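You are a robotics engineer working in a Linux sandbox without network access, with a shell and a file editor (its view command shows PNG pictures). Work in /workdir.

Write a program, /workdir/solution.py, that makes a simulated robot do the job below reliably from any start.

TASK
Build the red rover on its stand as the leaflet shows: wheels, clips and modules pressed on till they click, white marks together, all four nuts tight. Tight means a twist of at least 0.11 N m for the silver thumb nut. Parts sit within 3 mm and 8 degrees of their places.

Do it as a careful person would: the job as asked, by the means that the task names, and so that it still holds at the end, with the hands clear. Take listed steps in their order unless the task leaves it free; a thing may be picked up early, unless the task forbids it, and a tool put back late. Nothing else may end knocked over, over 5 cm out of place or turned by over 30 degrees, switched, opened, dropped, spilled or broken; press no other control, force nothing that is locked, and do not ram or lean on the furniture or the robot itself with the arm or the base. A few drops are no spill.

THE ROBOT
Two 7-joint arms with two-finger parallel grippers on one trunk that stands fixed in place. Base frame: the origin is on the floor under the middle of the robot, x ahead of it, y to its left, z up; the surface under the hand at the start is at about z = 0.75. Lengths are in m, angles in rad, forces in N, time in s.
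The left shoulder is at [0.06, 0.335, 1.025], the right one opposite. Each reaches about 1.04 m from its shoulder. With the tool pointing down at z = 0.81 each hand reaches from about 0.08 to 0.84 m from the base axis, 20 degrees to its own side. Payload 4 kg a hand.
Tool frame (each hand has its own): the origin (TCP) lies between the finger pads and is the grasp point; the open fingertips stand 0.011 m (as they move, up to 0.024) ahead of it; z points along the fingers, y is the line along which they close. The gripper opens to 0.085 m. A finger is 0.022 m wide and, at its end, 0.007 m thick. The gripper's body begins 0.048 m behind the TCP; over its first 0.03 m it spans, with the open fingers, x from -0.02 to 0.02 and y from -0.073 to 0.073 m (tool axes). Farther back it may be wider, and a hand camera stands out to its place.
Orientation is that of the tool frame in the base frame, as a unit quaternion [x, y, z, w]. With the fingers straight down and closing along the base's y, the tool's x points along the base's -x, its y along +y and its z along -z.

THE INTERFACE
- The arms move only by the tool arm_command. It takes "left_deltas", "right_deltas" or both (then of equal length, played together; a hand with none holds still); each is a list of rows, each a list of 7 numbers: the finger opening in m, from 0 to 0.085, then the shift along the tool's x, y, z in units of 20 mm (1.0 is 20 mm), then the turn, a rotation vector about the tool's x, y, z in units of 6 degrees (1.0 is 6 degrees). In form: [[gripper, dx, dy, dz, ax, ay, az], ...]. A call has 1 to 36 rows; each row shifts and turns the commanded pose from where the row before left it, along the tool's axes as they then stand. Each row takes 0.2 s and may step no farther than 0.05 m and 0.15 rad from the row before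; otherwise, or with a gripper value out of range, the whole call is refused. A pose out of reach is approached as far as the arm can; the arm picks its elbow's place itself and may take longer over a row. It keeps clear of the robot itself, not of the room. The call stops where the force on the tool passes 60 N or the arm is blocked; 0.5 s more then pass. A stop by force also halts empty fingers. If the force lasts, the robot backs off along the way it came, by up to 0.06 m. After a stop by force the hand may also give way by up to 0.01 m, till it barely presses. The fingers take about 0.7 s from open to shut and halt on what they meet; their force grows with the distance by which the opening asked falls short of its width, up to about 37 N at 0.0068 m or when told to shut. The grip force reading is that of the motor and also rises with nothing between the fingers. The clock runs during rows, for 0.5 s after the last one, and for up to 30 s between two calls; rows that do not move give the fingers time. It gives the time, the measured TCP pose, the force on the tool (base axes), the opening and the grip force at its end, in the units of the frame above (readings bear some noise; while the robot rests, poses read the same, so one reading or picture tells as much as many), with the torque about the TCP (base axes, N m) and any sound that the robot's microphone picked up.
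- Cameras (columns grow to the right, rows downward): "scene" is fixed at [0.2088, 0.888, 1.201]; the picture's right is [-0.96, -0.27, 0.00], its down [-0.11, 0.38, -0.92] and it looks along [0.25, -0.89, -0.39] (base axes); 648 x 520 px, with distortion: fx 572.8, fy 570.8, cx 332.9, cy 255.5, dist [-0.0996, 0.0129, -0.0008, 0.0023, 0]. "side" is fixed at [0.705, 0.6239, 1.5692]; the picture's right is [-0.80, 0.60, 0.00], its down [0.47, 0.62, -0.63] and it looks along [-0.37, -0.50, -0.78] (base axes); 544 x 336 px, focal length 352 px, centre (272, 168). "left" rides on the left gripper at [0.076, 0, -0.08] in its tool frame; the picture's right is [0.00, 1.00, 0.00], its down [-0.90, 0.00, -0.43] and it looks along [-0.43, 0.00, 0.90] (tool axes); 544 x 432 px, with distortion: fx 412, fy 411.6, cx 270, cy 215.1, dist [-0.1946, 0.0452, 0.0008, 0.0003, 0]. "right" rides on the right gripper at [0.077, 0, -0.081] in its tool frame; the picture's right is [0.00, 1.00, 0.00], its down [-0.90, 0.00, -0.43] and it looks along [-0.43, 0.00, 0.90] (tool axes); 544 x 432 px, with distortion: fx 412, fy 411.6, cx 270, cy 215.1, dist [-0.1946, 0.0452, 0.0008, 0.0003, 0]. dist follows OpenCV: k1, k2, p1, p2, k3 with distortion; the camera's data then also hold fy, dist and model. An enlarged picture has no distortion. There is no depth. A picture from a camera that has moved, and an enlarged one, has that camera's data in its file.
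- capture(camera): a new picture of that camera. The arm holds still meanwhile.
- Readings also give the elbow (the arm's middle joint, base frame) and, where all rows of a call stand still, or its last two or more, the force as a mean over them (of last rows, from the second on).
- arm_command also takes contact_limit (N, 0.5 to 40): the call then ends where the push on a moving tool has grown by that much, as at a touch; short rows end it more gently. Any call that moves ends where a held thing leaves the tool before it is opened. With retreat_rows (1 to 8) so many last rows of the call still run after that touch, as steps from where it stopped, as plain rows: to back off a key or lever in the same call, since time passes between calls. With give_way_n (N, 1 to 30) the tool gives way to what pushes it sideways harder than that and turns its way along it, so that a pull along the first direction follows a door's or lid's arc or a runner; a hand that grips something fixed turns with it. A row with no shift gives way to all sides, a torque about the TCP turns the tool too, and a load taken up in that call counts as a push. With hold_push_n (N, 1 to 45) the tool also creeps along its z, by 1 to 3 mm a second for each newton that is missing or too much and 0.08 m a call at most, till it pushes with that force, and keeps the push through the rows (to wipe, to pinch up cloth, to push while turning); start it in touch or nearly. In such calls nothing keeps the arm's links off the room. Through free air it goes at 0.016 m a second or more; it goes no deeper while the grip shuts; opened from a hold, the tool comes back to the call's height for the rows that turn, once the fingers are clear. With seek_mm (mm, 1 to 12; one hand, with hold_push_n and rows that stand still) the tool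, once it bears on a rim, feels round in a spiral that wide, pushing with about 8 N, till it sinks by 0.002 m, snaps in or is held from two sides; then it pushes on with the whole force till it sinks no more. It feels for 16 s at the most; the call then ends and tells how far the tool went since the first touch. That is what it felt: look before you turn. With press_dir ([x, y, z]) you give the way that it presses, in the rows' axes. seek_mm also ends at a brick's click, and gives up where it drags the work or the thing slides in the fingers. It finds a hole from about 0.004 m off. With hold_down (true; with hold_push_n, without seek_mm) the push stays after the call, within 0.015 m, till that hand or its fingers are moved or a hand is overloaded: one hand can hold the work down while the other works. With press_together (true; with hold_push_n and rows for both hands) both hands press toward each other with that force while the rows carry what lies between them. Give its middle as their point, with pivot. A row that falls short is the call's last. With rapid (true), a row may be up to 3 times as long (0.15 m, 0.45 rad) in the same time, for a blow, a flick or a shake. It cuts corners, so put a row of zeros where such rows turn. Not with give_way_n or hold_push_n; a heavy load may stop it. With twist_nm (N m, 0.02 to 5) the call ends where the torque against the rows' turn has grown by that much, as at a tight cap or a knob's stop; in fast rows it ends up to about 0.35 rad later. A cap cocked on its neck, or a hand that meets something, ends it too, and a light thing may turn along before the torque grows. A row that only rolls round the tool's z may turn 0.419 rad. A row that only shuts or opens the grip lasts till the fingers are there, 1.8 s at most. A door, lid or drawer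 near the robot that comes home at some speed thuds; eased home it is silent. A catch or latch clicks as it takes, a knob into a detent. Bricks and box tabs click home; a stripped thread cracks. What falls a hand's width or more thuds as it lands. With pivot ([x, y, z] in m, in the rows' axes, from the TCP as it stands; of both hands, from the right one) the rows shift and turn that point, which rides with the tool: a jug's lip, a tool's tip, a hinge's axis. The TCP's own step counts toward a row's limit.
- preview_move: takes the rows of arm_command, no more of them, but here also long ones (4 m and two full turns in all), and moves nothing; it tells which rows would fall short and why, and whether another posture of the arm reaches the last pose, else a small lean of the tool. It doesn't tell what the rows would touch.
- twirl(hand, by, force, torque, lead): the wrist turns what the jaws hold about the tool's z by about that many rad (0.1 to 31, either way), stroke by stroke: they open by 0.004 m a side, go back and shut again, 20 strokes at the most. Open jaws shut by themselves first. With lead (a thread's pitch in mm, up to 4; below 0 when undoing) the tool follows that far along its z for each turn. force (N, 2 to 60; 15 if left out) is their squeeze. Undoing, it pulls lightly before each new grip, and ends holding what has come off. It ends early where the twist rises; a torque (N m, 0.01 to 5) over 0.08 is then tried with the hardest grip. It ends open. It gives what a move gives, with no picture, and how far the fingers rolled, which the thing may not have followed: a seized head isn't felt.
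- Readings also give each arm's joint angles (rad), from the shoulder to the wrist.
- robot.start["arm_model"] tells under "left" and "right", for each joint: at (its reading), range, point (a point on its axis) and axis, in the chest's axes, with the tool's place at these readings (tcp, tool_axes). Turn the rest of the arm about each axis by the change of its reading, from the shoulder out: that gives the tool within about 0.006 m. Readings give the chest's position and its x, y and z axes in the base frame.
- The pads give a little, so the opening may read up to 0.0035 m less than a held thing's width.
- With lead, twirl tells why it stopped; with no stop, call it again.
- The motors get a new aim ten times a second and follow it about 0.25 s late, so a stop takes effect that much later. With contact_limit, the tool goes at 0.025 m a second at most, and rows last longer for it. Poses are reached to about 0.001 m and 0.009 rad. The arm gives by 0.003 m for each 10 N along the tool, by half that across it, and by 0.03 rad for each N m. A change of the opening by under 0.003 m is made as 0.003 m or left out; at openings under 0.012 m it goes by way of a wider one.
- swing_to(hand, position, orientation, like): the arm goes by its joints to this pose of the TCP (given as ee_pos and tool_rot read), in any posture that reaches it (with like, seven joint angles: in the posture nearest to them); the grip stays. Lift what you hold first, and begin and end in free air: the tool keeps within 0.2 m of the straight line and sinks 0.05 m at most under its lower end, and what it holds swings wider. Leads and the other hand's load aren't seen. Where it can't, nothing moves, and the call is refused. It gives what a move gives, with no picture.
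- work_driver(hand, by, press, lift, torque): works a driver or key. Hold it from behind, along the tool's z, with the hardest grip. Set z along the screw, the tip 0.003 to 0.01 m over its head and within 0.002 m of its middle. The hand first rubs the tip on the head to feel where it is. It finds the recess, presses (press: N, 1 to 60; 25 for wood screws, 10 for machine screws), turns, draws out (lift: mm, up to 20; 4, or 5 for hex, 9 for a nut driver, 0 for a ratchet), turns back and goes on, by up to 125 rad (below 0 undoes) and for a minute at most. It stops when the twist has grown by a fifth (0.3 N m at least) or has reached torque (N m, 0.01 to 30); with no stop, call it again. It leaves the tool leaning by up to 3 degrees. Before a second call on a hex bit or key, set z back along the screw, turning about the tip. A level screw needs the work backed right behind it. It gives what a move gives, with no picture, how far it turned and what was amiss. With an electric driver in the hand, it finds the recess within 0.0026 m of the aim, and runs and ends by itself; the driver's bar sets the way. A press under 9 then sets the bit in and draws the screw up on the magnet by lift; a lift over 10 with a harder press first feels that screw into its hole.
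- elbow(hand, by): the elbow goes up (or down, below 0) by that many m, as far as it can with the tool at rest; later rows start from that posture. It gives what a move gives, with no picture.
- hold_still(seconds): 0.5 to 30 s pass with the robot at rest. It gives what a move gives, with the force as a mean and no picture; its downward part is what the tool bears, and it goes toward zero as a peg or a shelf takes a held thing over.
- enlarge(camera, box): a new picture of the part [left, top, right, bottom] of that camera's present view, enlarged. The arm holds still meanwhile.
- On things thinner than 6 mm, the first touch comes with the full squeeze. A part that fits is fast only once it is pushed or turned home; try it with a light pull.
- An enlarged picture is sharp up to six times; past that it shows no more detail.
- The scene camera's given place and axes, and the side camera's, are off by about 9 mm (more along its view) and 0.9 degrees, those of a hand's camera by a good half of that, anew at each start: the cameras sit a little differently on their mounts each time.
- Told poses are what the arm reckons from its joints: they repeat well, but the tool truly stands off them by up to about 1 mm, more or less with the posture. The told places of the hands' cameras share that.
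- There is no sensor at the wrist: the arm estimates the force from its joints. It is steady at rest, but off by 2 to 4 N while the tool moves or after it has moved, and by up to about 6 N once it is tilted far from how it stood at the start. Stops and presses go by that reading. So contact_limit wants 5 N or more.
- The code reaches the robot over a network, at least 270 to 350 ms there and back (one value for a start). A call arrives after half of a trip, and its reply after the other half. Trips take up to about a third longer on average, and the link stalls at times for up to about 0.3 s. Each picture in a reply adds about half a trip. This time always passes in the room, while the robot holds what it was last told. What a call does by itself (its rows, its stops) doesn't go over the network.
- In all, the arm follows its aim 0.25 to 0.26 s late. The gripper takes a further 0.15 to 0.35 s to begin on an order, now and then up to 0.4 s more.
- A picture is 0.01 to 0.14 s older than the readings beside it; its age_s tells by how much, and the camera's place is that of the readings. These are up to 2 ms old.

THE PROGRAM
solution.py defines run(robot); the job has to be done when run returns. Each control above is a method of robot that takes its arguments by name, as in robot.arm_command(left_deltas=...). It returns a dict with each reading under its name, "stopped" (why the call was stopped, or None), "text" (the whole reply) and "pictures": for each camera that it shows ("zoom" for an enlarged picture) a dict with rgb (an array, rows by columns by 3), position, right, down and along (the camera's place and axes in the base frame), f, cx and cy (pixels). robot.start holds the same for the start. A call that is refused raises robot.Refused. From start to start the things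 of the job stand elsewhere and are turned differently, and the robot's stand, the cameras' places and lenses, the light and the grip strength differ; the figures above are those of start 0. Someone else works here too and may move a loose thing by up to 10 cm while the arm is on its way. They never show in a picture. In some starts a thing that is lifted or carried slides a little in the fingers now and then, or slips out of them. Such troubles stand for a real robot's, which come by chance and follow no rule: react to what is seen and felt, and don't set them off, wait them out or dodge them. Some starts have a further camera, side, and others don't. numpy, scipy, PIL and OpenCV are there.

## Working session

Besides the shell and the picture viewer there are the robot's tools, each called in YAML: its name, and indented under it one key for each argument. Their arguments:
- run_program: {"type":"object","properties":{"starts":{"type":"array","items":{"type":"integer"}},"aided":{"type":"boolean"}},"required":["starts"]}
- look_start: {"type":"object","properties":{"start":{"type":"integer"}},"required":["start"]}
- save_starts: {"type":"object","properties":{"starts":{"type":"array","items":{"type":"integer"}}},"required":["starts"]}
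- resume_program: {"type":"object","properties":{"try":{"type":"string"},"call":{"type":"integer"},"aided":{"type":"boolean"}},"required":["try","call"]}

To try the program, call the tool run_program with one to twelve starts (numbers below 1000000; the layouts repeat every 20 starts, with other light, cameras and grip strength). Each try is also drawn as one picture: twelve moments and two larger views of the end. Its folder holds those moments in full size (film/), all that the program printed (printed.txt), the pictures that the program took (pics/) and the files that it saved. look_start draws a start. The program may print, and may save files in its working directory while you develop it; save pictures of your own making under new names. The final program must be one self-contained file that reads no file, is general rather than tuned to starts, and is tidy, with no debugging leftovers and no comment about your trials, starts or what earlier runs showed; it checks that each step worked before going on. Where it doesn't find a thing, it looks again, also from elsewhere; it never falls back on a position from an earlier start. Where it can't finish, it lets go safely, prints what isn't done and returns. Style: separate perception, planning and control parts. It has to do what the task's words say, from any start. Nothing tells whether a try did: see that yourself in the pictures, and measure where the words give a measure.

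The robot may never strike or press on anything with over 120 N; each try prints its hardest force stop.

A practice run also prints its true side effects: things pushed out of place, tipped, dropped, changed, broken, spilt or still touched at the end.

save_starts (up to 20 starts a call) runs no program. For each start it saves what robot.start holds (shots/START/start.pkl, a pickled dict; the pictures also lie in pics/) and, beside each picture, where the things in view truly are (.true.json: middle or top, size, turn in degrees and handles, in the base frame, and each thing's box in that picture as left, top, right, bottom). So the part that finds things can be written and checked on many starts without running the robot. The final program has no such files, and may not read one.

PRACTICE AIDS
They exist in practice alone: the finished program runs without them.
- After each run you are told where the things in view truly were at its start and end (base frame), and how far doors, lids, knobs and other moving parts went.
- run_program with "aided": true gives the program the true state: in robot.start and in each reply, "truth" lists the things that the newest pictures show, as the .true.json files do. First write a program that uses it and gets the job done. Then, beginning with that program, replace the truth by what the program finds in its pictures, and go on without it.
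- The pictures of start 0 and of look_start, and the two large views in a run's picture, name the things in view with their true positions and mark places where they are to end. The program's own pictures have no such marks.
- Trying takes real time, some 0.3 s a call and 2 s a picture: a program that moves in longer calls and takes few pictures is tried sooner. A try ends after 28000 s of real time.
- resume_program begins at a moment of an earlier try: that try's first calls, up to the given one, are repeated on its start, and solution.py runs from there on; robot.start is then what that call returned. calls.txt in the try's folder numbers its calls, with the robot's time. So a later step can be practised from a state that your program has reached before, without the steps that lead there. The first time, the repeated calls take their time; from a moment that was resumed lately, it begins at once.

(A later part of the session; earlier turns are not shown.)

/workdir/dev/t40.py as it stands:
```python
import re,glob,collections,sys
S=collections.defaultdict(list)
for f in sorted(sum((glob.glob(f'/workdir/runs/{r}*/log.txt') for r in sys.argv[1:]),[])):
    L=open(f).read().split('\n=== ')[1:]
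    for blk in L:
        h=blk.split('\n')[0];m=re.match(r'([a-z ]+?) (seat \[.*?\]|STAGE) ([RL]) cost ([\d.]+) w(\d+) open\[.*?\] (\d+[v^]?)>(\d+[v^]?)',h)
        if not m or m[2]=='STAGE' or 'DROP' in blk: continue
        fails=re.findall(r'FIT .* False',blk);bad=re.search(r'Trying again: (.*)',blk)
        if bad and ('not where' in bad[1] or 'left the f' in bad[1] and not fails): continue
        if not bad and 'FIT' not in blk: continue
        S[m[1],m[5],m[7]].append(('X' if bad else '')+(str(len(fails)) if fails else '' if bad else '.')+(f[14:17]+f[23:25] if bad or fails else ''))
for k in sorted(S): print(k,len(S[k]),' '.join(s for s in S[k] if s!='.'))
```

```bash
cd /workdir && cat dev/spy.py dev/e1.py dev/e2.py dev/mk.py dev/t15.py dev/dv.py dev/ed.py
```

```text
# ---- development harness (never part of the final program) ----
import pickle as _pk, time as _tm, traceback as _tb, base64 as _b64, builtins as _bi
np.set_printoptions(precision=1, suppress=True, linewidth=200)
_LOG = open('log.txt', 'w', buffering=1)
_FITS = open('fits.pkl', 'wb')
def log(*a): _bi.print(*a, file=_LOG)
def print(*a):
    log('##', *a)
    if not str(a[0]).startswith(' '): _bi.print(*a)
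def _tl(T): return '%.0f' % (math.acos(min(1, -T[2, 2])) / DEG) + ('^' if T[2, 0] > .1 else 'v' if T[2, 0] < -.1 else '')
def _short(s):
    return re.sub(r'; the commanded pose.*| \((left|right) hand\)', '', s).replace('the force on the tool changed by as much as was asked', 'TOUCH')
class Spy:
    def __init__(self, robot, n0=0):
        self._r, self.n, self.start, self.Refused, self.pics = robot, n0, robot.start, robot.Refused, 0
    def __getattr__(self, name):
        f = getattr(self._r, name)
        def call(**k):
            side = k.get('hand') or k.get('camera') or ('left' if 'left_deltas' in k else 'right')
            self.n += 1
            try: r = f(**k)
            except self.Refused as x:
                log(self.n, name, side, 'REFUSED', str(x)[:200]); raise
            opts = {a: (np.round(np.array(b, float), 2).tolist()) for a, b in k.items() if a not in ('hand', 'camera', 'position', 'orientation', 'like') and 'deltas' not in a}
            s = ''
            if name == 'arm_command':
                rows = np.array(k[side + '_deltas']); s = 'x%d op%.0f d%s ' % (len(rows), rows[0, 0] / MM, rows[:, 1:4].sum(0) * 20)
            if side + '_ee_pos' in r:
                s += 't%.0f p%s F%s w%.1f g%.0f' % (r['clock'], np.array(r[side + '_ee_pos']) / MM, np.array(r[side + '_wrist_force']), r[side + '_grip_width'] / MM, r[side + '_grip_force'])
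            extra = [l for l in r['text'].split('\n') if l.strip() and not l.startswith(('clock', 'left_', 'right_', 'chest', 'left joints', 'right joints')) and l != r['stopped']] if name != 'capture' else []
            if name == 'capture': self.pics += 1; s += 'pic%d' % self.pics
            if name != 'hold_still' or extra: log(self.n, name[:5], side[0].upper(), s, opts or '', _short(r['stopped'] or ''), ' / '.join(extra)[:400])
            return r
        return call
def _keep(tag, view, items):
    v = view.with_pixels(view.rgb)
    v.__class__ = _Plain; d = dict(v.__dict__)
    d['blockers'] = [(next(o for o in range(90) if fingers(o) is s), T) for s, T in view.blockers]
    if tag == 'pic': view.no = SPY.n; d['rgb'] = cv2.imencode('.png', d['rgb'])[1]
    else: d['rgb'] = None
    _pk.dump((tag, view.no, d, items), _FITS); _FITS.flush()
class _Plain: pass
def _wrap():
    g = globals()
    def sight_(kind, T, view, *a, f=sight):
        r = f(kind, T, view, *a); log('   sight', kind.name, '%.2f' % r[0], twist_between(T, r[1]) * 1e3); _keep('sight', view, [(kind.name, T), (kind.name, r[1])]); return r
    def held_(kind, T, view, tool, f=sight_held):
        r = f(kind, T, view, tool); log('   held', kind.name, '%.2f' % r[0], 'tool axes', (twist_between(T, r[1]).reshape(2, 3) @ tool[:3, :3]).ravel() * 1e3); _keep('held', view, [(kind.name, T), (kind.name, r[1])]); return r
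    def seat_(seat, goal, view, *a, f=seen_seat):
        r = f(seat, goal, view, *a); log('   seat', twist_between(goal, r) * 1e3); return r
    def in_seat(seat, views, bench, others, raised=0.0, f=seen_in_seat):
        r = f(seat, views, bench, others, raised)
        if not raised: log('   inspect', seat.kind.name, '%.2f' % r[0], twist_between(bench.place_of(seat), r[1]) * 1e3); _keep('inspect', views[-1], [(seat.kind.name, r[1])])
        return r
    def tray(views, bench, f=tray_motion):
        r = f(views, bench)
        if not np.allclose(r, np.eye(4)): log('   TRAY', twist_between(bench.chassis, r @ bench.chassis) * 1e3)
        return r
    def parts(kind, count, views, bench, f=find_parts, **k):
        t = _tm.time(); r = f(kind, count, views, bench, **k)
        log('   find', kind.name, 'any' * k.get('any_rest', 0), 'near' * (k['radius'] < 1), 'ROVER' * ('levels' in k), *['| %.2f %s up%s' % (s, apply(T, kind.solid.middle) / MM, T[2, :3]) for s, T in r], '%.0fs' % (_tm.time() - t)); return r
    g.update(seen_in_seat=in_seat, tray_motion=tray, find_parts=parts)
    g.update(sight=sight_, sight_held=held_, seen_seat=seat_)
    def next_move(self, seats, f=Planner.next_move):
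        _save(); t = _tm.time(); m = f(self, seats)
        if m.cost < math.inf: log(f"=== {m.part.kind.name} {'seat %s' % (m.seat.T[:3, 3] / MM) if m.seat else 'STAGE'} {'RL'[m.hand]} cost {m.cost:.1f} w{m.width/MM:.0f} open{np.array(m.openings)/MM} {_tl(m.start@m.grip)}>{_tl(m.goal@m.grip)} from {m.start[:3,3]/MM} to {m.goal[:3,3]/MM} ({_tm.time()-t:.0f}s)")
        return m
    Planner.next_move = next_move
    def move(self, *goals, f=Arm.move, **k):
        r = f(self, *goals, **k); e = twist_between(goals[-1], self.T) * 1e3
        if k or np.abs(e[:3]).max() > 1.5: log('      err', e)
        return r
    Arm.move = move
    for name in ('lay', 'press', 'set_on_thread'):
        def home(self, f=getattr(Fitting, name)):
            r = f(self); log('   FIT', self.seat.kind.name, r, 'missing %.1f' % (self.missing / MM), 'off', (self.arm.T[:3, 3] - self.tool[:3, 3]) / MM); return r
        setattr(Fitting, name, home)
    def holding_pose(self, chain, hand, f=Planner.holding_pose):
        T = f(self, chain, hand)
        if T is not None: log('   holder z', T[:3, 2] * 10, 'x', T[:3, 0] * 10, 'gap %.0f' % (1e3 * min(s.distance(apply(inv(W) @ T, BODY_CLOUD)).min() for s, W in hand)))
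        return T
    Planner.holding_pose = holding_pose
    def report(self, setback, f=Builder.report):
        f(self, setback); self.fails = getattr(self, 'fails', 0) + 1
        if self.fails >= FAILS: raise SystemExit
    Builder.report = report
    def capture(self, f=Arm.capture):
        v = f(self); _keep('pic', v, []); return v
    Arm.capture = capture
_STATES = {}
def _save():
    B = BUILDER; seats = [s for st in B.steps for s in st]; b = B.bench
    _STATES[SPY.n] = dict(chassis=b.chassis, tray=b.tray, leaflet=b.leaflet, centre=B.scout.centre,
        parts=[dict(p.__dict__, kind=p.kind.name, seat=seats.index(p.seat) if p.seat else None) for p in b.parts],
        arms=[dict(correction=a.correction, bias=a.bias, opening=a.opening, parked=a.parked) for a in B.scout.arms], start={k: v for k, v in START.items() if k in ('arm_model', 'chest position', 'chest axes')})
    _pk.dump(_STATES, open('states.pkl', 'wb'))
def _restore(B, S):
    seats = [s for st in B.steps for s in st]; b = B.scout.bench = Bench(S['chassis']); b.tray, b.leaflet, B.scout.centre = S['tray'], S['leaflet'], S['centre']
    for p, d in zip(b.parts, S['parts']): p.__dict__.update(d, kind=p.kind, seat=None if d['seat'] is None else seats[d['seat']])
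    for a, d in zip(B.scout.arms, S['arms']): a.__dict__.update(d); a.note(SPY.start)
    B.scout.planner = Planner(b, [a.chain for a in B.scout.arms])
FAILS = 2
RESUME = None
_run = run
def run(robot):
    global SPY, START, Builder, red_spot
    S = RESUME and _pk.loads(_b64.b64decode(RESUME[1]))
    SPY = Spy(robot, RESUME[0] if S else 0); _wrap()
    if S:
        SPY.start = {'pictures': {}, **S['start'], **robot._r.hold_still(seconds=.5)} if False else {'pictures': {}, **SPY.hold_still(seconds=.5), **S['start']}
        red_spot = lambda views: S['centre']
    START = SPY.start
    class B(Builder):
        def __init__(self, robot):
            global BUILDER
            super().__init__(robot); BUILDER = self
            if S: _restore(self, S)
    Builder = B
    t = _tm.time()
    try: _run(SPY)
    except BaseException:
        log(_tb.format_exc()); _bi.print('CRASH', _tb.format_exc()[-400:])
    finally:
        import resource; log('real %.0f s, cpu %.0f s, rss %.0f' % (_tm.time() - t, _tm.process_time(), resource.getrusage(0).ru_maxrss / 1e3))
FAILS = 10
FAILS = 16
_wrap0 = _wrap
def _wrap():
    _wrap0()
    rng = np.random.default_rng(int(abs(SPY.start['left_ee_pos'][0]) * 1e4) + SEED); left = [5]
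    def drop(arm, why):
        left[0] -= 1
        log('## DROP', arm.load.part.kind.name, why, apply(arm.T @ arm.load.T, arm.load.part.kind.solid.middle) / MM)
        arm.set_fingers(min(FULLY_OPEN, arm.load.width + 8 * MM)); arm.set_fingers(0); arm.rest()
    def travel(self, goal, relief, stops=None, f=Arm.travel):
        if not (self.load and left[0] and rng.random() < 0.22): return f(self, goal, relief, stops)
        mode = rng.choice(['lift', 'mid', 'end', 'end'])
        way = self.way_to(goal, relief)
        if mode == 'lift' or not way: self.rise(rng.uniform(.02, .09))
        elif mode == 'mid':
            self.move(way[0]); q = self.q + rng.uniform(.3, .9) * (self.chain.solve(way[1])[0][0] - self.q)
            self.swing(shifted(self.chain.forward(q)[0][0], self.bias), q)
        else: f(self, goal, relief, way)
        self.parked = False
        drop(self, mode)
        return f(self, goal, relief)
    Arm.travel = travel
    def tighten(self):
        self.arm.unload(); self.arm.set_fingers(self.load.width + 8 * MM)
    Fitting.tighten = tighten
    def inspect(self, arm, part, seat, f=Builder.inspect):
        if seat.fixing != SCREWED: return f(self, arm, part, seat)
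        part.T, part.seat = shifted(self.bench.place_of(seat), 4 * MM * Z), seat
    Builder.inspect = inspect
SEED = 0
"""python3 dev/mk.py [run_folder call] [extra.py]: dev build, optionally resuming from a saved state"""
import sys,subprocess,pickle,base64,glob
a=sys.argv[1:];extra=[x for x in a if x.endswith('.py')];a=[x for x in a if not x.endswith('.py')]
subprocess.run(['python3','/workdir/dev/build.py','/workdir/dev/spy.py',*extra],check=True)
if a:
    S=pickle.load(open(glob.glob(f'/workdir/runs/{a[0]}*/states.pkl')[0],'rb'));n=int(a[1])
    assert n in S,sorted(S)
    t=open('/workdir/solution.py').read().replace('RESUME = None',f'RESUME = ({n}, "{base64.b64encode(pickle.dumps(S[n])).decode()}")')
    open('/workdir/solution.py','w').write(t)
"""offline planning of the whole build on the detected poses"""
from dv import *
def bench_of(n):
    F=pickle.load(open(f'/workdir/dev/seen{n}.pkl','rb'));b=Bench(F[-1])
    for p,T in zip(b.parts,F): p.T=T
    b.leaflet=F[-2]
    st=pickle.load(open(f'/workdir/shots/{n%20}/start.pkl','rb'))
    chains=[Chain(st['arm_model'][s],pose(st['chest position'],np.transpose(st['chest axes']))) for s in('right','left')]
    return b,chains
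def tl(T): return '%.0f'%(math.acos(min(1,-T[2,2]))/DEG)+('^' if T[2,0]>.1 else 'v' if T[2,0]<-.1 else '')
def parkpose(ch): return pose([0.3,0.55*ch.side,1.1],upright_tool((-100 if ch.side>0 else -170)*DEG))
def routes(b,P,m):
    ch,hc=P.chains[m.hand],P.chains[1-m.hand];out=[];name=m.part.kind.name[:5]
    def way(c,A,B,rel,w,load=None): return route(c,A,c.solve(A)[0][0],B,rel,w,load)
    A=m.start@m.grip;rel=P.relief(b.things())
    if not way(ch,parkpose(ch),shifted(A,HOVER*Z),rel,.085): out.append('NOPICK '+name)
    things=b.things(but=m.part);rel=P.relief(things);load=apply(inv(m.grip),m.part.kind.solid.skin(5*MM));tool=m.goal@m.grip
    B=shifted(tool,.04*Z) if not m.seat else shifted(tool,.03*Z-b.chassis[:3,:3]@m.seat.way*(RUN_UP+m.seat.depth))
    if not way(ch,A,B,rel,m.width,load): out.append('NOCARRY '+name)
    if not way(ch,shifted(tool,HOVER*Z),parkpose(ch),P.relief(things+[(m.part.kind.solid,m.goal)]),.085): out.append('NOPARK '+name)
    if m.seat and m.seat.steadied:
        hand=hand_solids(m.width,B)+hand_solids(m.width,tool);T=P.holding_pose(hc,hand)
        if T is None: out.append('NOHOLD '+name)
        else:
            rel=P.relief(things+hand)
            if not way(hc,parkpose(hc),shifted(T,HOVER*Z),rel,0): out.append('NOHOLDWAY '+name)
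            if not way(hc,shifted(T,HOVER*Z),parkpose(hc),rel,0): out.append('NOHOLDBACK '+name)
    return out
def fill(b,P,step,out,brief=True):
    for k in range(12):
        seats=[s for s in step if not b.filling(s)]
        if not seats: return True
        t=time.time();m=P.next_move(seats)
        if m.cost==math.inf:
            out.append('FAIL '+seats[0].kind.name)
            p=next(p for p in b.loose() if p.kind is seats[0].kind);p.T,p.seat=b.place_of(seats[0]),seats[0];continue
        if not brief or m.cost>4.5 or not m.seat: out.append(f"{m.part.kind.name[:5]}{'' if m.seat else '*'} {'RL'[m.hand]} {m.cost:.1f} w{m.width/MM:.0f} {tl(m.start@m.grip)}>{tl(m.goal@m.grip)}"+(f" ({time.time()-t:.0f}s)" if time.time()-t>8 else ''))
        out+=routes(b,P,m)
        m.part.T,m.part.seat=(b.place_of(m.seat) if m.seat else m.goal),m.seat
    out.append('LOOP')
if __name__=='__main__':
  for n in map(int,sys.argv[1:]):
    b,chains=bench_of(n);P=Planner(b,chains);out=[];t0=time.time()
    for step in leaflet_steps(): fill(b,P,step,out)
    print(n,'%.0fs'%(time.time()-t0),' | '.join(out),flush=True)
  import resource;print('peak',resource.getrusage(resource.RUSAGE_SELF).ru_maxrss/1e3)
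import sys,pickle,time,glob,json;sys.path[:0]=['/workdir']
import importlib
from solution import *
from PIL import Image,ImageDraw
np.set_printoptions(precision=3,suppress=True,linewidth=200)
def overlay(view,items,box=None,k=3,col=[(255,0,255),(0,255,255),(255,255,0),(0,255,0)],label=None):
    """items: (solid,T); box in px"""
    im=Image.fromarray(view.rgb)
    if box is None: box=(0,0,*view.size)
    box=[int(b) for b in box]
    im=im.crop(box);im=im.resize((int(im.width*k),int(im.height*k)),Image.BICUBIC);d=ImageDraw.Draw(im)
    for i,(s,T) in enumerate(items):
        o=outline_of(s,T,view,most=600)
        for p in (view.project(apply(T,o.points))-box[:2]+.5)*k: d.ellipse([p[0]-.8,p[1]-.8,p[0]+.8,p[1]+.8],fill=col[i%len(col)])
    if label: d.text((3,3),label,fill=(255,0,255))
    return im
def around(view,solid,T,pad=.012):
    c=apply(T,solid.middle);p=view.project(c);r=(solid.radius+pad)*view.scale(c);return (p[0]-r,p[1]-r,p[0]+r,p[1]+r)
def tile(ims,cols,out='/workdir/view/a.png',size=None):
    if size: ims=[i.resize((size,int(size*i.height/i.width)),Image.LANCZOS) for i in ims]
    w=max(i.width for i in ims);h=max(i.height for i in ims);M=Image.new('RGB',(w*min(cols,len(ims)),h*((len(ims)+cols-1)//cols)))
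    for k,i in enumerate(ims): M.paste(i,((k%cols)*w,(k//cols)*h))
    M.save(out)
def load(n):
    """views in the right arm's frame, chassis pose"""
    d=pickle.load(open('/workdir/dev/data.pkl','rb'))[n];D=pickle.load(open(d['file'],'rb'));C=d['cal']['right'][0];vs=[]
    for e in D['log']:
        T,c=d['cal'][e['hand']];b=C[:3,3]-T[:3,3]
        v=mkview(e,c,b);v.tag=e['tag'];v.hand=e['hand'];vs.append(v)
    return vs,C
def truth(n): return json.load(open(f'/workdir/shots/{n%20}/pics/000_scene.true.json'))['things']
def ortho(vs,C,level,xr=(-260,260),yr=(-600,600),res=.8):
    xs,ys=np.arange(*xr,res)*MM,np.arange(*yr,res)*MM
    g=apply(C,np.stack([*np.meshgrid(xs,ys,indexing='ij'),np.full((len(xs),len(ys)),level)],-1));st=[]
    for v in vs:
        p=v.project(g).astype(np.float32);im=cv2.remap(v.rgb,p[...,0],p[...,1],cv2.INTER_LINEAR).astype(np.float32)
        ok=v.inside(p)&~((p[...,1]>270)&(np.abs(p[...,0]-272)>110));im[~ok]=np.nan;st.append(im)
    return np.array(st)
def mkview(e,c=None,b=0):
    R=(View(e['pic']).told@inv(CAMERA_IN_TOOL))[:3,:3];T=pose(e['T'][:3,3]+b,R)
    return View(e['pic'],apply(T,CAMERA_IN_TOOL[:3,3]),c,[(fingers(85),T)])
def state(run,n=None):
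    """bench, chains, steps from a dev run's saved state"""
    A=pickle.load(open(glob.glob(f'/workdir/runs/{run}*/states.pkl')[0],'rb'));S=A[max(A) if n is None else n]
    steps=leaflet_steps();seats=[s for st in steps for s in st];b=Bench(S['chassis']);b.tray,b.leaflet=S['tray'],S['leaflet']
    for p,d in zip(b.parts,S['parts']): p.__dict__.update(d,kind=p.kind,seat=None if d['seat'] is None else seats[d['seat']])
    st=S['start'];chains=[Chain(st['arm_model'][s],pose(st['chest position'],np.transpose(st['chest axes']))) for s in('right','left')]
    return b,chains,steps
KINDS={k.name:k for k in KIT}
def fits(run,lo=0,hi=1e9):
    out=[];rgb={};f=open(glob.glob(f'/workdir/runs/{run}*/fits.pkl')[0],'rb');raw=[]
    try:
        while 1:
            e=pickle.load(f);raw+=e if isinstance(e,list) else [e]
    except EOFError: pass
    for tag,n,d,items in raw:
        if not lo<=n<=hi: continue
        if d['rgb'] is None: d['rgb']=rgb[n]
        elif d['rgb'].ndim<3: d['rgb']=rgb[n]=cv2.imdecode(d['rgb'],1)
        v=View.__new__(View);v.__dict__.update(d);v.blockers=[(fingers(o),T) for o,T in d['blockers']]
        out.append((tag,n,v,[(KINDS[k],T) for k,T in items]))
    return out
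def survey(run):
    """survey views (corrected), and the first saved state"""
    d=glob.glob(f'/workdir/runs/{run}*')[0];A=pickle.load(open(d+'/states.pkl','rb'));S=A[min(A)]
    side={int(l.split()[0]):l.split()[2] for l in open(d+'/log.txt') if ' captu ' in l}
    views=[];count={'R':0,'L':0}
    for tag,n,v,_ in fits(run,0,min(A)):
        if tag!='pic': continue
        a=S['arms']['RL'.index(side[n])];count[side[n]]+=1
        if count[side[n]]<=4: v.T=shifted(v.told@a['correction'],a['bias'])
        views.append(v)
    b,ch,steps=state(run,min(A));return views,b,ch
def sub(p,*pairs):
    p='/workdir/'+(p if '/' in p else 'src/'+p);t=open(p).read()
    for a,b in pairs:
        assert t.count(a)==1,(p,a,t.count(a))
        t=t.replace(a,b)
    open(p,'w').write(t)
def between(p,a,b,new):
    p='/workdir/'+(p if '/' in p else 'src/'+p);t=open(p).read();assert t.count(a)==1,(a,t.count(a));i=t.index(a);j=t.index(b,i+1) if b else len(t)
    open(p,'w').write(t[:i]+new+t[j:])
```

```bash
cd /workdir && cat src/c_vision.py
```

```text
from b_models import *


# ======================================================================================
# Perception: fitting the models' edges to pictures
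# ======================================================================================

HUES = {RED: (2, 14, 0.22), YELLOW: (50, 14, 0.25), BLUE: (222, 17, 0.30),
        ORANGE: (26, 12, 0.42), GREEN: (130, 40, 0.15), CYAN: (182, 16, 0.25)}
TINT = np.zeros((12, 3))
for _paint, _rgb in {RED: (1, 0, 0), YELLOW: (1, 0.8, 0), BLUE: (0, 0.3, 1), ORANGE: (1, 0.45, 0),
                     GREEN: (0, 1, 0.2), CYAN: (0, 1, 1)}.items():
    TINT[_paint] = unit(np.array(_rgb) - np.mean(_rgb))
SHADE = np.zeros(12)
SHADE[[BLACK, HOLE, WHITE]] = -0.6, -1.0, 1.0
EDGE_BINS = 8
RANGE_ERROR = 0.01


def ramp(value, low, high):
    return np.clip((value - low) / (high - low), 0, 1)


def recent(method):
    """A property that is kept only for the last few views, as it takes much memory."""
    return property(functools.lru_cache(10)(method))


class View:
    """A picture, the place of its camera, and what of the robot stands in it."""

    def __init__(self, picture, position=None, correction=None, blockers=()):
        u, _, vt = np.linalg.svd(np.c_[picture["right"], picture["down"], picture["along"]])
        self.told = pose(picture["position"] if position is None else position, u @ vt)
        self.T = self.told if correction is None else self.told @ correction
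        self.f = np.array([picture["f"], picture.get("fy", picture["f"])], float)
        self.centre = np.array([picture["cx"], picture["cy"]], float)
        self.dist = np.array(picture["dist"], float) if "dist" in picture else None
        self.rgb = np.ascontiguousarray(picture["rgb"][..., :3])
        self.size = np.array(self.rgb.shape[1::-1])
        self.blockers = list(blockers)

    def with_pixels(self, rgb):
        """A view from the same place that shows this picture of any size."""
        other = View.__new__(View)
        other.told, other.T, other.dist, other.blockers = self.told, self.T, self.dist, self.blockers
        other.rgb, other.size = rgb, np.array(rgb.shape[1::-1])
        other.f, other.centre = self.f * other.size / self.size, (self.centre + 0.5) * other.size / self.size - 0.5
        return other

    def half(self):
        """The same view with half as many pixels."""
        size = np.round(self.size / math.sqrt(2)).astype(int)
        return self.with_pixels(cv2.resize(self.rgb, tuple(size), interpolation=cv2.INTER_AREA))

    def coarse(self, point, pixel):
        """The view reduced till a pixel covers about that length at this point."""
        return self if self.scale(point) * pixel < 1.2 or self.size[1] < 70 else self.half.coarse(point, pixel)

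    @property
    def eye(self):
        return self.T[:3, 3]

    def project(self, points):
        local = (np.asarray(points) - self.eye) @ self.T[:3, :3]
        p = local[..., :2] / np.maximum(local[..., 2:], 0.01)
        if self.dist is not None:
            k1, k2, p1, p2, k3 = self.dist
            r2 = np.minimum((p * p).sum(-1, keepdims=True), 4)
            p = (p * (1 + r2 * (k1 + r2 * (k2 + r2 * k3))) + 2 * p * (p @ [p2, p1])[..., None] + r2 * [p2, p1])
        return p * self.f + self.centre

    def on_level(self, pixel, z):
        """The point at height z that shows at this pixel."""
        p = (np.asarray(pixel, float) - self.centre) / self.f
        if self.dist is not None:
            p = cv2.undistortPoints(p.reshape(1, 1, 2), np.eye(3), self.dist).ravel()
        ray = self.T[:3, :3] @ np.r_[p, 1]
        return self.eye + ray * (z - self.eye[2]) / min(ray[2], -0.05)

    def scale(self, point):
        """Pixels for each metre at this point."""
        return self.f[0] / max(0.02, (point - self.eye) @ self.T[:3, 2])

    def inside(self, pixels, border=3):
        return ((pixels >= border) & (pixels <= self.size - 1 - border)).all(-1)

    def hidden(self, points, others=(), slack=0.5 * MM):
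        """Which points lie behind the fingers or the other (solid, pose) pairs."""
        rays = points - self.eye
        ranges = np.linalg.norm(rays, axis=1)
        rays = rays / ranges[:, None]
        hidden = np.zeros(len(points), bool)
        for solid, T in [*self.blockers, *others]:
            toward = apply(T, solid.middle) - self.eye
            along = rays @ toward
            near = np.flatnonzero((toward @ toward - along ** 2 < solid.radius ** 2) & (along - solid.radius < ranges))
            if len(near):
                hidden[near] |= solid.cast(apply(inv(T), self.eye), rays[near] @ T[:3, :3])[0] < ranges[near] - slack
        return hidden

    def shows(self, points, others=(), border=3):
        points = np.atleast_2d(points)
        return self.inside(self.project(points), border) & ~self.hidden(points, others)

    @recent
    def smooth(self):
        return cv2.GaussianBlur(self.rgb.astype(np.float32) / 255, (0, 0), 0.8)

    def grain(self):
        """The size of the brightness steps that noise alone makes."""
        steps = np.linalg.norm(self.smooth[::3, 1:] - self.smooth[::3, :-1], axis=2)
        return max(0.003, float(np.median(steps)))

    @recent
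    def paints(self):
        """For each paint, how well each pixel agrees with it (0 to 255)."""
        hue, saturation, value = cv2.split(cv2.cvtColor(self.smooth, cv2.COLOR_RGB2HSV))
        maps = np.zeros((12, *hue.shape), np.uint8)
        coloured, usual = 255 * ramp(value * saturation, 0.03, 0.07), np.median(value[::3, ::3])
        for paint, (middle, width, least) in HUES.items():
            off = 180 - np.abs(np.abs(hue - middle) - 180)
            maps[paint] = coloured * ramp(off, width + 5, width - 3) * ramp(saturation, least - 0.06, least + 0.08)
        plain = 255 * np.maximum(ramp(saturation, 0.4, 0.25), ramp(value * saturation, 0.09, 0.05))
        maps[[STEEL, GREY]] = plain
        maps[WHITE] = plain * ramp(value, 0.7 * usual, min(0.9, 1.3 * usual))
        maps[BLACK] = plain * (0.6 + 0.4 * ramp(value, usual, 0.6 * usual))
        maps[HOLE] = 255 * (0.5 + 0.5 * ramp(value, usual, 0.6 * usual))
        return maps

    @recent
    def edge_maps(self):
        """For each direction across an edge, how clearly each pixel lies on one (0 to 255)."""
        gx, gy = (cv2.Sobel(self.smooth, cv2.CV_32F, dx, 1 - dx, scale=1 / 8) for dx in (1, 0))
        xx, xy, yy = (cv2.transform(a * b, np.ones((1, 3))) for a, b in ((gx, gx), (gx, gy), (gy, gy)))
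        steps = [np.sqrt(np.maximum(c * c * xx + 2 * c * s * xy + s * s * yy, 0))
                 for c, s in ((math.cos(a), math.sin(a)) for a in np.arange(EDGE_BINS) * math.pi / EDGE_BINS)]
        maps = []
        for k, across in enumerate(steps):
            excess = np.maximum(across - 1.5 * steps[k - EDGE_BINS // 2] - self.grain, 0)
            maps.append((255 * excess / (excess + 0.02 + 2 * self.grain)).astype(np.uint8))
        return np.array(maps)


@dataclass
class Outline:
    """Sample points on the edges of a solid that a view should show."""
    points: np.ndarray
    tangents: np.ndarray
    paints: np.ndarray
    weights: np.ndarray

    def project(self, T, view):
        """World points, their pixels, and the unit normals from the first paint to the second."""
        world = apply(T, self.points)
        pixels = view.project(world)
        along = view.project(world + 1e-4 * self.tangents @ T[:3, :3].T) - pixels
        along /= np.linalg.norm(along, axis=1, keepdims=True) + 1e-12
        return world, pixels, along[:, ::-1] * (-1, 1)


def outline_of(solid, T, view, others=(), most=400):
    eye = apply(inv(T), view.eye)
    facing = solid.planes[:, :3] @ eye + solid.planes[:, 3] > 0
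    a, b = facing[solid.edges[:, 2]], facing[solid.edges[:, 3]]
    ends = solid.vertices[solid.edges[(a != b) | (a & b & solid.sharp), :2]]
    pixels = view.project(apply(T, ends))
    lengths = np.minimum(np.linalg.norm(pixels[:, 1] - pixels[:, 0], axis=1), 1500)
    lengths[((pixels < 0).all(1) | (pixels > view.size).all(1)).any(1)] = 0
    reach = np.cumsum(lengths)
    stations = np.arange(0.7, reach[-1], max(2.5, reach[-1] / (1.6 * most)))
    index = np.searchsorted(reach, stations)
    spans = ends[index, 1] - ends[index, 0]
    points = ends[index, 1] - spans * ((reach[index] - stations) / lengths[index])[:, None]
    keep = view.shows(apply(T, points), others)
    points, tangents = points[keep], spans[keep] / np.linalg.norm(spans[keep], axis=1, keepdims=True)

    rays = points - eye
    ranges = np.linalg.norm(rays, axis=1)
    rays /= ranges[:, None]
    aside = cross(rays, tangents)
    sine = np.linalg.norm(aside, axis=1)
    aside *= (1 / view.f[0] / (sine + 1e-9))[:, None]
    hits, faces = (r.reshape(4, -1) for r in
                   solid.cast(eye, np.vstack([rays + k * aside for k in (-1.2, 1.2, -0.02, 0.02)])))
    paints = np.where(np.isfinite(hits[:2]), solid.paints[faces[:2]], BARE)
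    bend = (solid.planes[faces[0], :3] * solid.planes[faces[1], :3]).sum(1)
    border = paints[0] != paints[1]
    keep = (hits[2:].min(0) > ranges - 0.3 * MM) & (sine > 0.15) & (border | ((bend < 0.8) & (paints[0] != BARE)))
    weights = np.where(border, 1.0, np.where(bend < 0.4, 0.5, 0.2))
    return Outline(points[keep], tangents[keep], paints.T[keep], weights[keep])


def find_edges(view, outline, pixels, normals, reach):
    """Offset along each normal to the picture's best matching edge, and how clear that is (0 to 1)."""
    step = 0.5 if reach <= 6 else 1.0
    offsets = np.arange(-reach - 2, reach + 2.01, step)
    profile = 0
    for shift in (-1.5, 0, 1.5):
        at = ((pixels + shift * normals[:, ::-1] * (1, -1))[:, None]
              + offsets[:, None] * normals[:, None]).astype(np.float32)
        profile = profile + cv2.remap(view.smooth, at[..., 0], at[..., 1], cv2.INTER_CUBIC,
                                      borderMode=cv2.BORDER_REPLICATE) / 3
    slope = np.linalg.norm(profile[:, 2:] - profile[:, :-2], axis=2) / (2 * step)
    k = int(2 / step)
    before, after = profile[:, :-2 * k], profile[:, 2 * k:]
    peak, lower, upper = (slope[:, k - 1 + s:slope.shape[1] - k + 1 + s] for s in (0, -1, 1))

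    def tint(rgb):
        return (rgb - rgb.mean(2, keepdims=True)) / (rgb.max(2, keepdims=True) + 0.1)

    first, second = outline.paints.T
    hue_step = ((tint(after) - tint(before)) * (TINT[second] - TINT[first])[:, None]).sum(2)
    shade_step = (after - before).mean(2) * (SHADE[second] - SHADE[first])[:, None]
    agreement = np.clip(0.7 + 0.6 * np.tanh(hue_step / 0.1) + 0.3 * np.tanh(shade_step / 0.05), 0.05, 1.0)
    excess = np.maximum(peak - 1.5 * view.grain, 0)
    clear = np.where((peak >= upper) & (peak > lower), excess / (excess + 0.008 + view.grain), 0) * agreement
    best = (clear * np.exp(-0.5 * (offsets[k:-k] / (0.8 * reach)) ** 2)).argmax(1)
    rows = np.arange(len(best))
    a, b, c = lower[rows, best], peak[rows, best], upper[rows, best]
    fine = np.clip(0.5 * (a - c) / np.minimum(a - 2 * b + c, -1e-6), -0.5, 0.5)
    return offsets[k:-k][best] + fine * step, clear[rows, best]


def edge_equations(view, outline, T, reach):
    """Normal equations for the twist of T that brings the outline onto the picture's edges."""
    if len(outline.points) < 6:
        return np.zeros((6, 6)), np.zeros(6)
    world, pixels, normals = outline.project(T, view)
    offsets, clear = find_edges(view, outline, pixels, normals, reach)
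    weights = outline.weights * clear ** 2 / (1 + (offsets / (0.4 * reach)) ** 2) / max(1.0, reach / 2) ** 2
    push = np.stack([((view.project(world + 1e-5 * axis) - pixels) * normals).sum(1) / 1e-5 for axis in (X, Y, Z)], 1)
    J = np.c_[push, cross(world - T[:3, 3], push)]
    return J.T @ (J * weights[:, None]), J.T @ (weights * offsets)


def spread(shift, angle, axes=None):
    """Weight matrix of a pose that is known to within these shifts and angles along the given axes."""
    frame = np.kron(np.eye(2), np.eye(3) if axes is None else axes)
    sigmas = np.r_[np.broadcast_to(shift, 3), np.broadcast_to(angle, 3)]
    return frame @ np.diag(4 / sigmas ** 2) @ frame.T


def range_doubt(view, point):
    """The covariance that goes with judging the range of a thing by its size in one picture."""
    ray = np.r_[point - view.eye, 0, 0, 0]
    return np.outer(ray, ray) * RANGE_ERROR ** 2 / 4


def fit_pose(solid, T, views, prior, reach, others=(), expected=None, most=400):
    """Refine a pose, first seeking edges `reach` metres off; `prior` holds it near the expected one."""
    expected = T if expected is None else expected
    widest = max(view.scale(apply(T, solid.middle)) for view in views) * reach
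    rounds = max(0, math.ceil(math.log(max(widest, 2) / 2, 1.4))) + 3
    doubts = [range_doubt(view, apply(T, solid.middle)) for view in views]
    outlines = None
    for index in range(rounds):
        if index % 3 == 0:
            outlines = [outline_of(solid, T, view, others, most) for view in views]
        H, g = prior.copy(), prior @ twist_between(T, expected)
        for view, outline, doubt in zip(views, outlines, doubts):
            pixels = view.scale(apply(T, solid.middle)) * reach / 1.4 ** index
            dH, dg = edge_equations(view, outline, T, int(np.clip(round(pixels), 2, 40)))
            softened = np.linalg.inv(np.eye(6) + dH @ doubt)
            H, g = H + softened @ dH, g + softened @ dg
        T = nudged(T, np.linalg.solve(H, g))
    return T


def face_points(solid, T, view, others=(), across=12):
    """Points spread over the visible faces of a solid, and their paints."""
    eye = apply(inv(T), view.eye)
    toward = unit(solid.middle - eye)
    u = unit(cross(toward, [0.3, 0.5, 0.8]))
    frame = np.array([u, cross(toward, u)])
    flat = (solid.vertices - solid.middle) @ frame.T
    grid = np.stack(np.meshgrid(*(np.linspace(a, b, 2 * across + 1)[1::2] for a, b in zip(flat.min(0), flat.max(0)))), -1)
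    rays = solid.middle + grid.reshape(-1, 2) @ frame - eye
    ranges, faces = solid.cast(eye, rays)
    hit = np.isfinite(ranges)
    points = eye + rays[hit] * ranges[hit, None]
    keep = view.shows(apply(T, points), others)
    return points[keep], solid.paints[faces[hit]][keep], keep.mean() if len(keep) else 0.0


def support(solid, T, view, others=()):
    """How well the picture bears out this pose (0 to 1), and what share of the solid it shows."""
    outline = outline_of(solid, T, view, others)
    points, paints, share = face_points(solid, T, view, others, across=16)
    if len(outline.points) < 10 or len(points) < 5:
        return 0.0, 0.0
    _, pixels, normals = outline.project(T, view)
    slack = max(1.0, 0.2 * MM * view.scale(apply(T, solid.middle)))
    offsets, clear = find_edges(view, outline, pixels, normals, math.ceil(2 * slack))
    edges = np.average(clear * np.exp(-0.5 * (offsets / slack) ** 2), weights=outline.weights)
    u, v = np.round(view.project(apply(T, points))).astype(int).T
    colours = view.paints[paints, v, u].mean() / 255
    return float(edges * (0.35 + 0.65 * colours)), float(share)


def joint_support(solid, T, views, others=()):
    """The support of all views together, each counted by how much of the solid it shows."""
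    scores, shares = np.array([support(solid, T, view, others) for view in views]).T
    return float(scores @ shares ** 2 / (shares @ shares + 0.1 * (1 - shares.max())))


def pad_view(views):
    """The mean of a hand's pictures, in which only its own fingers stay sharp, placed in the tool frame."""
    view = views[0].with_pixels((255 * (np.mean([v.rgb for v in views], 0) / 255) ** 0.7).astype(np.uint8))
    view.told = view.T = CAMERA_IN_TOOL
    view.blockers = [(PAD_LINKS, np.eye(4))]
    return view


def rough_mount(pads):
    """How the hand's camera sits on its mount, as far as the fingers in its picture tell."""
    best = np.eye(4)
    for step, counts in ((np.array([0.005, 0.005, 0.009]), (2, 2, 2)), (np.array([0.002, 0.002, 0.004]), (1, 1, 1))):
        tries = [shifted(best, CAMERA_IN_TOOL[:3, :3] @ (step * k))
                 for k in itertools.product(*(range(-n, n + 1) for n in counts))]
        fits = [fit_pose(OPEN_PADS, T, [pads], spread(0.01, 0.003), 0.55 * step[0], most=100) for T in tries]
        best = max(fits, key=lambda T: support(OPEN_PADS, T, pads)[0])
    return inv(CAMERA_IN_TOOL) @ inv(best) @ CAMERA_IN_TOOL


def calibrate(views, pads, T, correction):
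    """Fit the chassis and the hand camera's seat on its mount to views from several sides."""
    level = spread([0.05, 0.05, 0.02], [0.002, 0.002, 0.3])
    firmness = spread(0.012, 0.02)
    sightings = [(view, CHASSIS, spread(0.5 * MM, 0.0012)) for view in views]
    sightings.append((pads, OPEN_PADS, spread(0.1 * MM, 0.003)))
    for reach in (14, 12, 10, 8, 6, 4, 3, 2, 2, 2):
        H, g = np.zeros((12, 12)), np.zeros(12)
        H[:6, :6], H[6:, 6:] = level, firmness
        g[:6] = level @ twist_between(T, pose(T[:3, 3], rot(heading(T) * Z)))
        g[6:] = -firmness @ np.r_[correction[:3, 3], rotvec(correction)]
        for view, solid, trust in sightings:
            where, loose = (T, 1) if solid is CHASSIS else (np.eye(4), 0)
            view.T = view.told @ correction
            dH, dg = edge_equations(view, outline_of(solid, where, view, most=600), where, reach if loose else 3)
            softened = np.linalg.inv(np.eye(6) + dH @ np.linalg.inv(trust))
            R = view.told[:3, :3]
            lever = np.cross(np.eye(3), where[:3, 3] - view.eye)
            J = np.c_[loose * np.eye(6), -np.block([[R, -lever @ R], [np.zeros((3, 3)), R]])]
            H, g = H + J.T @ softened @ dH @ J, g + J.T @ softened @ dg
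        step = np.linalg.solve(H, g)
        T, correction = nudged(T, step[:6]), nudged(correction, step[6:])
    for view in views:
        view.T = view.told @ correction
    return T, correction
```

```bash
cd /workdir && export OMP_NUM_THREADS=1 && ls runs && cd dev && python3 t40.py 022 024 | tail -40
```

```text
002_start0
003_start0
004_start5
005_start1
006_start5
007_start0
008_start0
008_start4
009_start0
009_start4
010_start1
010_start10
010_start2
010_start3
010_start5
010_start6
010_start7
010_start8
010_start9
011_start0
011_start1
011_start2
012_start0
013_start0
014_start0
015_start0
016_start0
017_start0
018_start0
019_start0
020_start0
021_start11
021_start12
021_start13
021_start14
021_start15
021_start16
021_start17
021_start18
021_start19
021_start21
021_start22
021_start23
022_start31
022_start32
022_start33
022_start34
022_start35
022_start36
022_start37
022_start39
022_start41
022_start42
022_start43
022_start44
024_start31
024_start32
024_start33
024_start34
024_start35
024_start36
024_start37
024_start39
024_start41
024_start42
024_start43
024_start44
('clip', '26', '30v') 11 X302436 X02439 X02439
('clip', '26', '45^') 3 102241 102443
('clip', '26', '45v') 12 102233 X402435 X402436 X402436
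('controller', '44', '0') 11 X02244
('controller', '55', '0') 4 
('deck', '14', '0') 3 
('deck', '14', '15v') 1 
('deck', '50', '0') 11 
('line sensor', '16', '0') 11 X02233 102234 X02243
('line sensor', '16', '15^') 1 
('line sensor', '16', '15v') 1 
('line sensor', '48', '0') 4 202236
('line sensor', '48', '15v') 1 
('line sensor', '48', '30^') 1 
('line sensor', '48', '30v') 1 
('motor', '19', '0') 7 X02235
('motor', '19', '15v') 2 
('motor', '65', '15v') 1 
('motor', '65', '30v') 13 X02439
('motor', '65', '45^') 2 
('motor', '65', '45v') 6 X02241
('motor', '65', '60^') 5 
('motor', '65', '60v') 13 
('nut', '22', '0') 61 102234 X02236 102434 X02443 X02444
('sonar', '17', '0') 8 
('sonar', '17', '15^') 2 
('sonar', '17', '15v') 2 102441
('sonar', '44', '15v') 1 
('sonar', '44', '45^') 1 
('spacer', '13', '0') 27 X02431 X02431 X02431 102442
('spacer', '13', '15^') 20 X02234 X02234 X02234 X02234 X02235 X02235 X02235 X02235 X02242 X02242
('spacer', '13', '15v') 37 X02234 X02234 X02234 X02234 X02235 X02235 X02235 X02235 102433
('spacer', '13', '30^') 2 
('spacer', '13', '30v') 1 
('spacer', '13', '45^') 1 102443
('spacer', '13', '45v') 1 
('spacer', '13', '60v') 1 
('wheel', '56', '45^') 21 102242 X202432
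('wheel', '56', '45v') 16 
('wheel', '56', '60^') 2 
```

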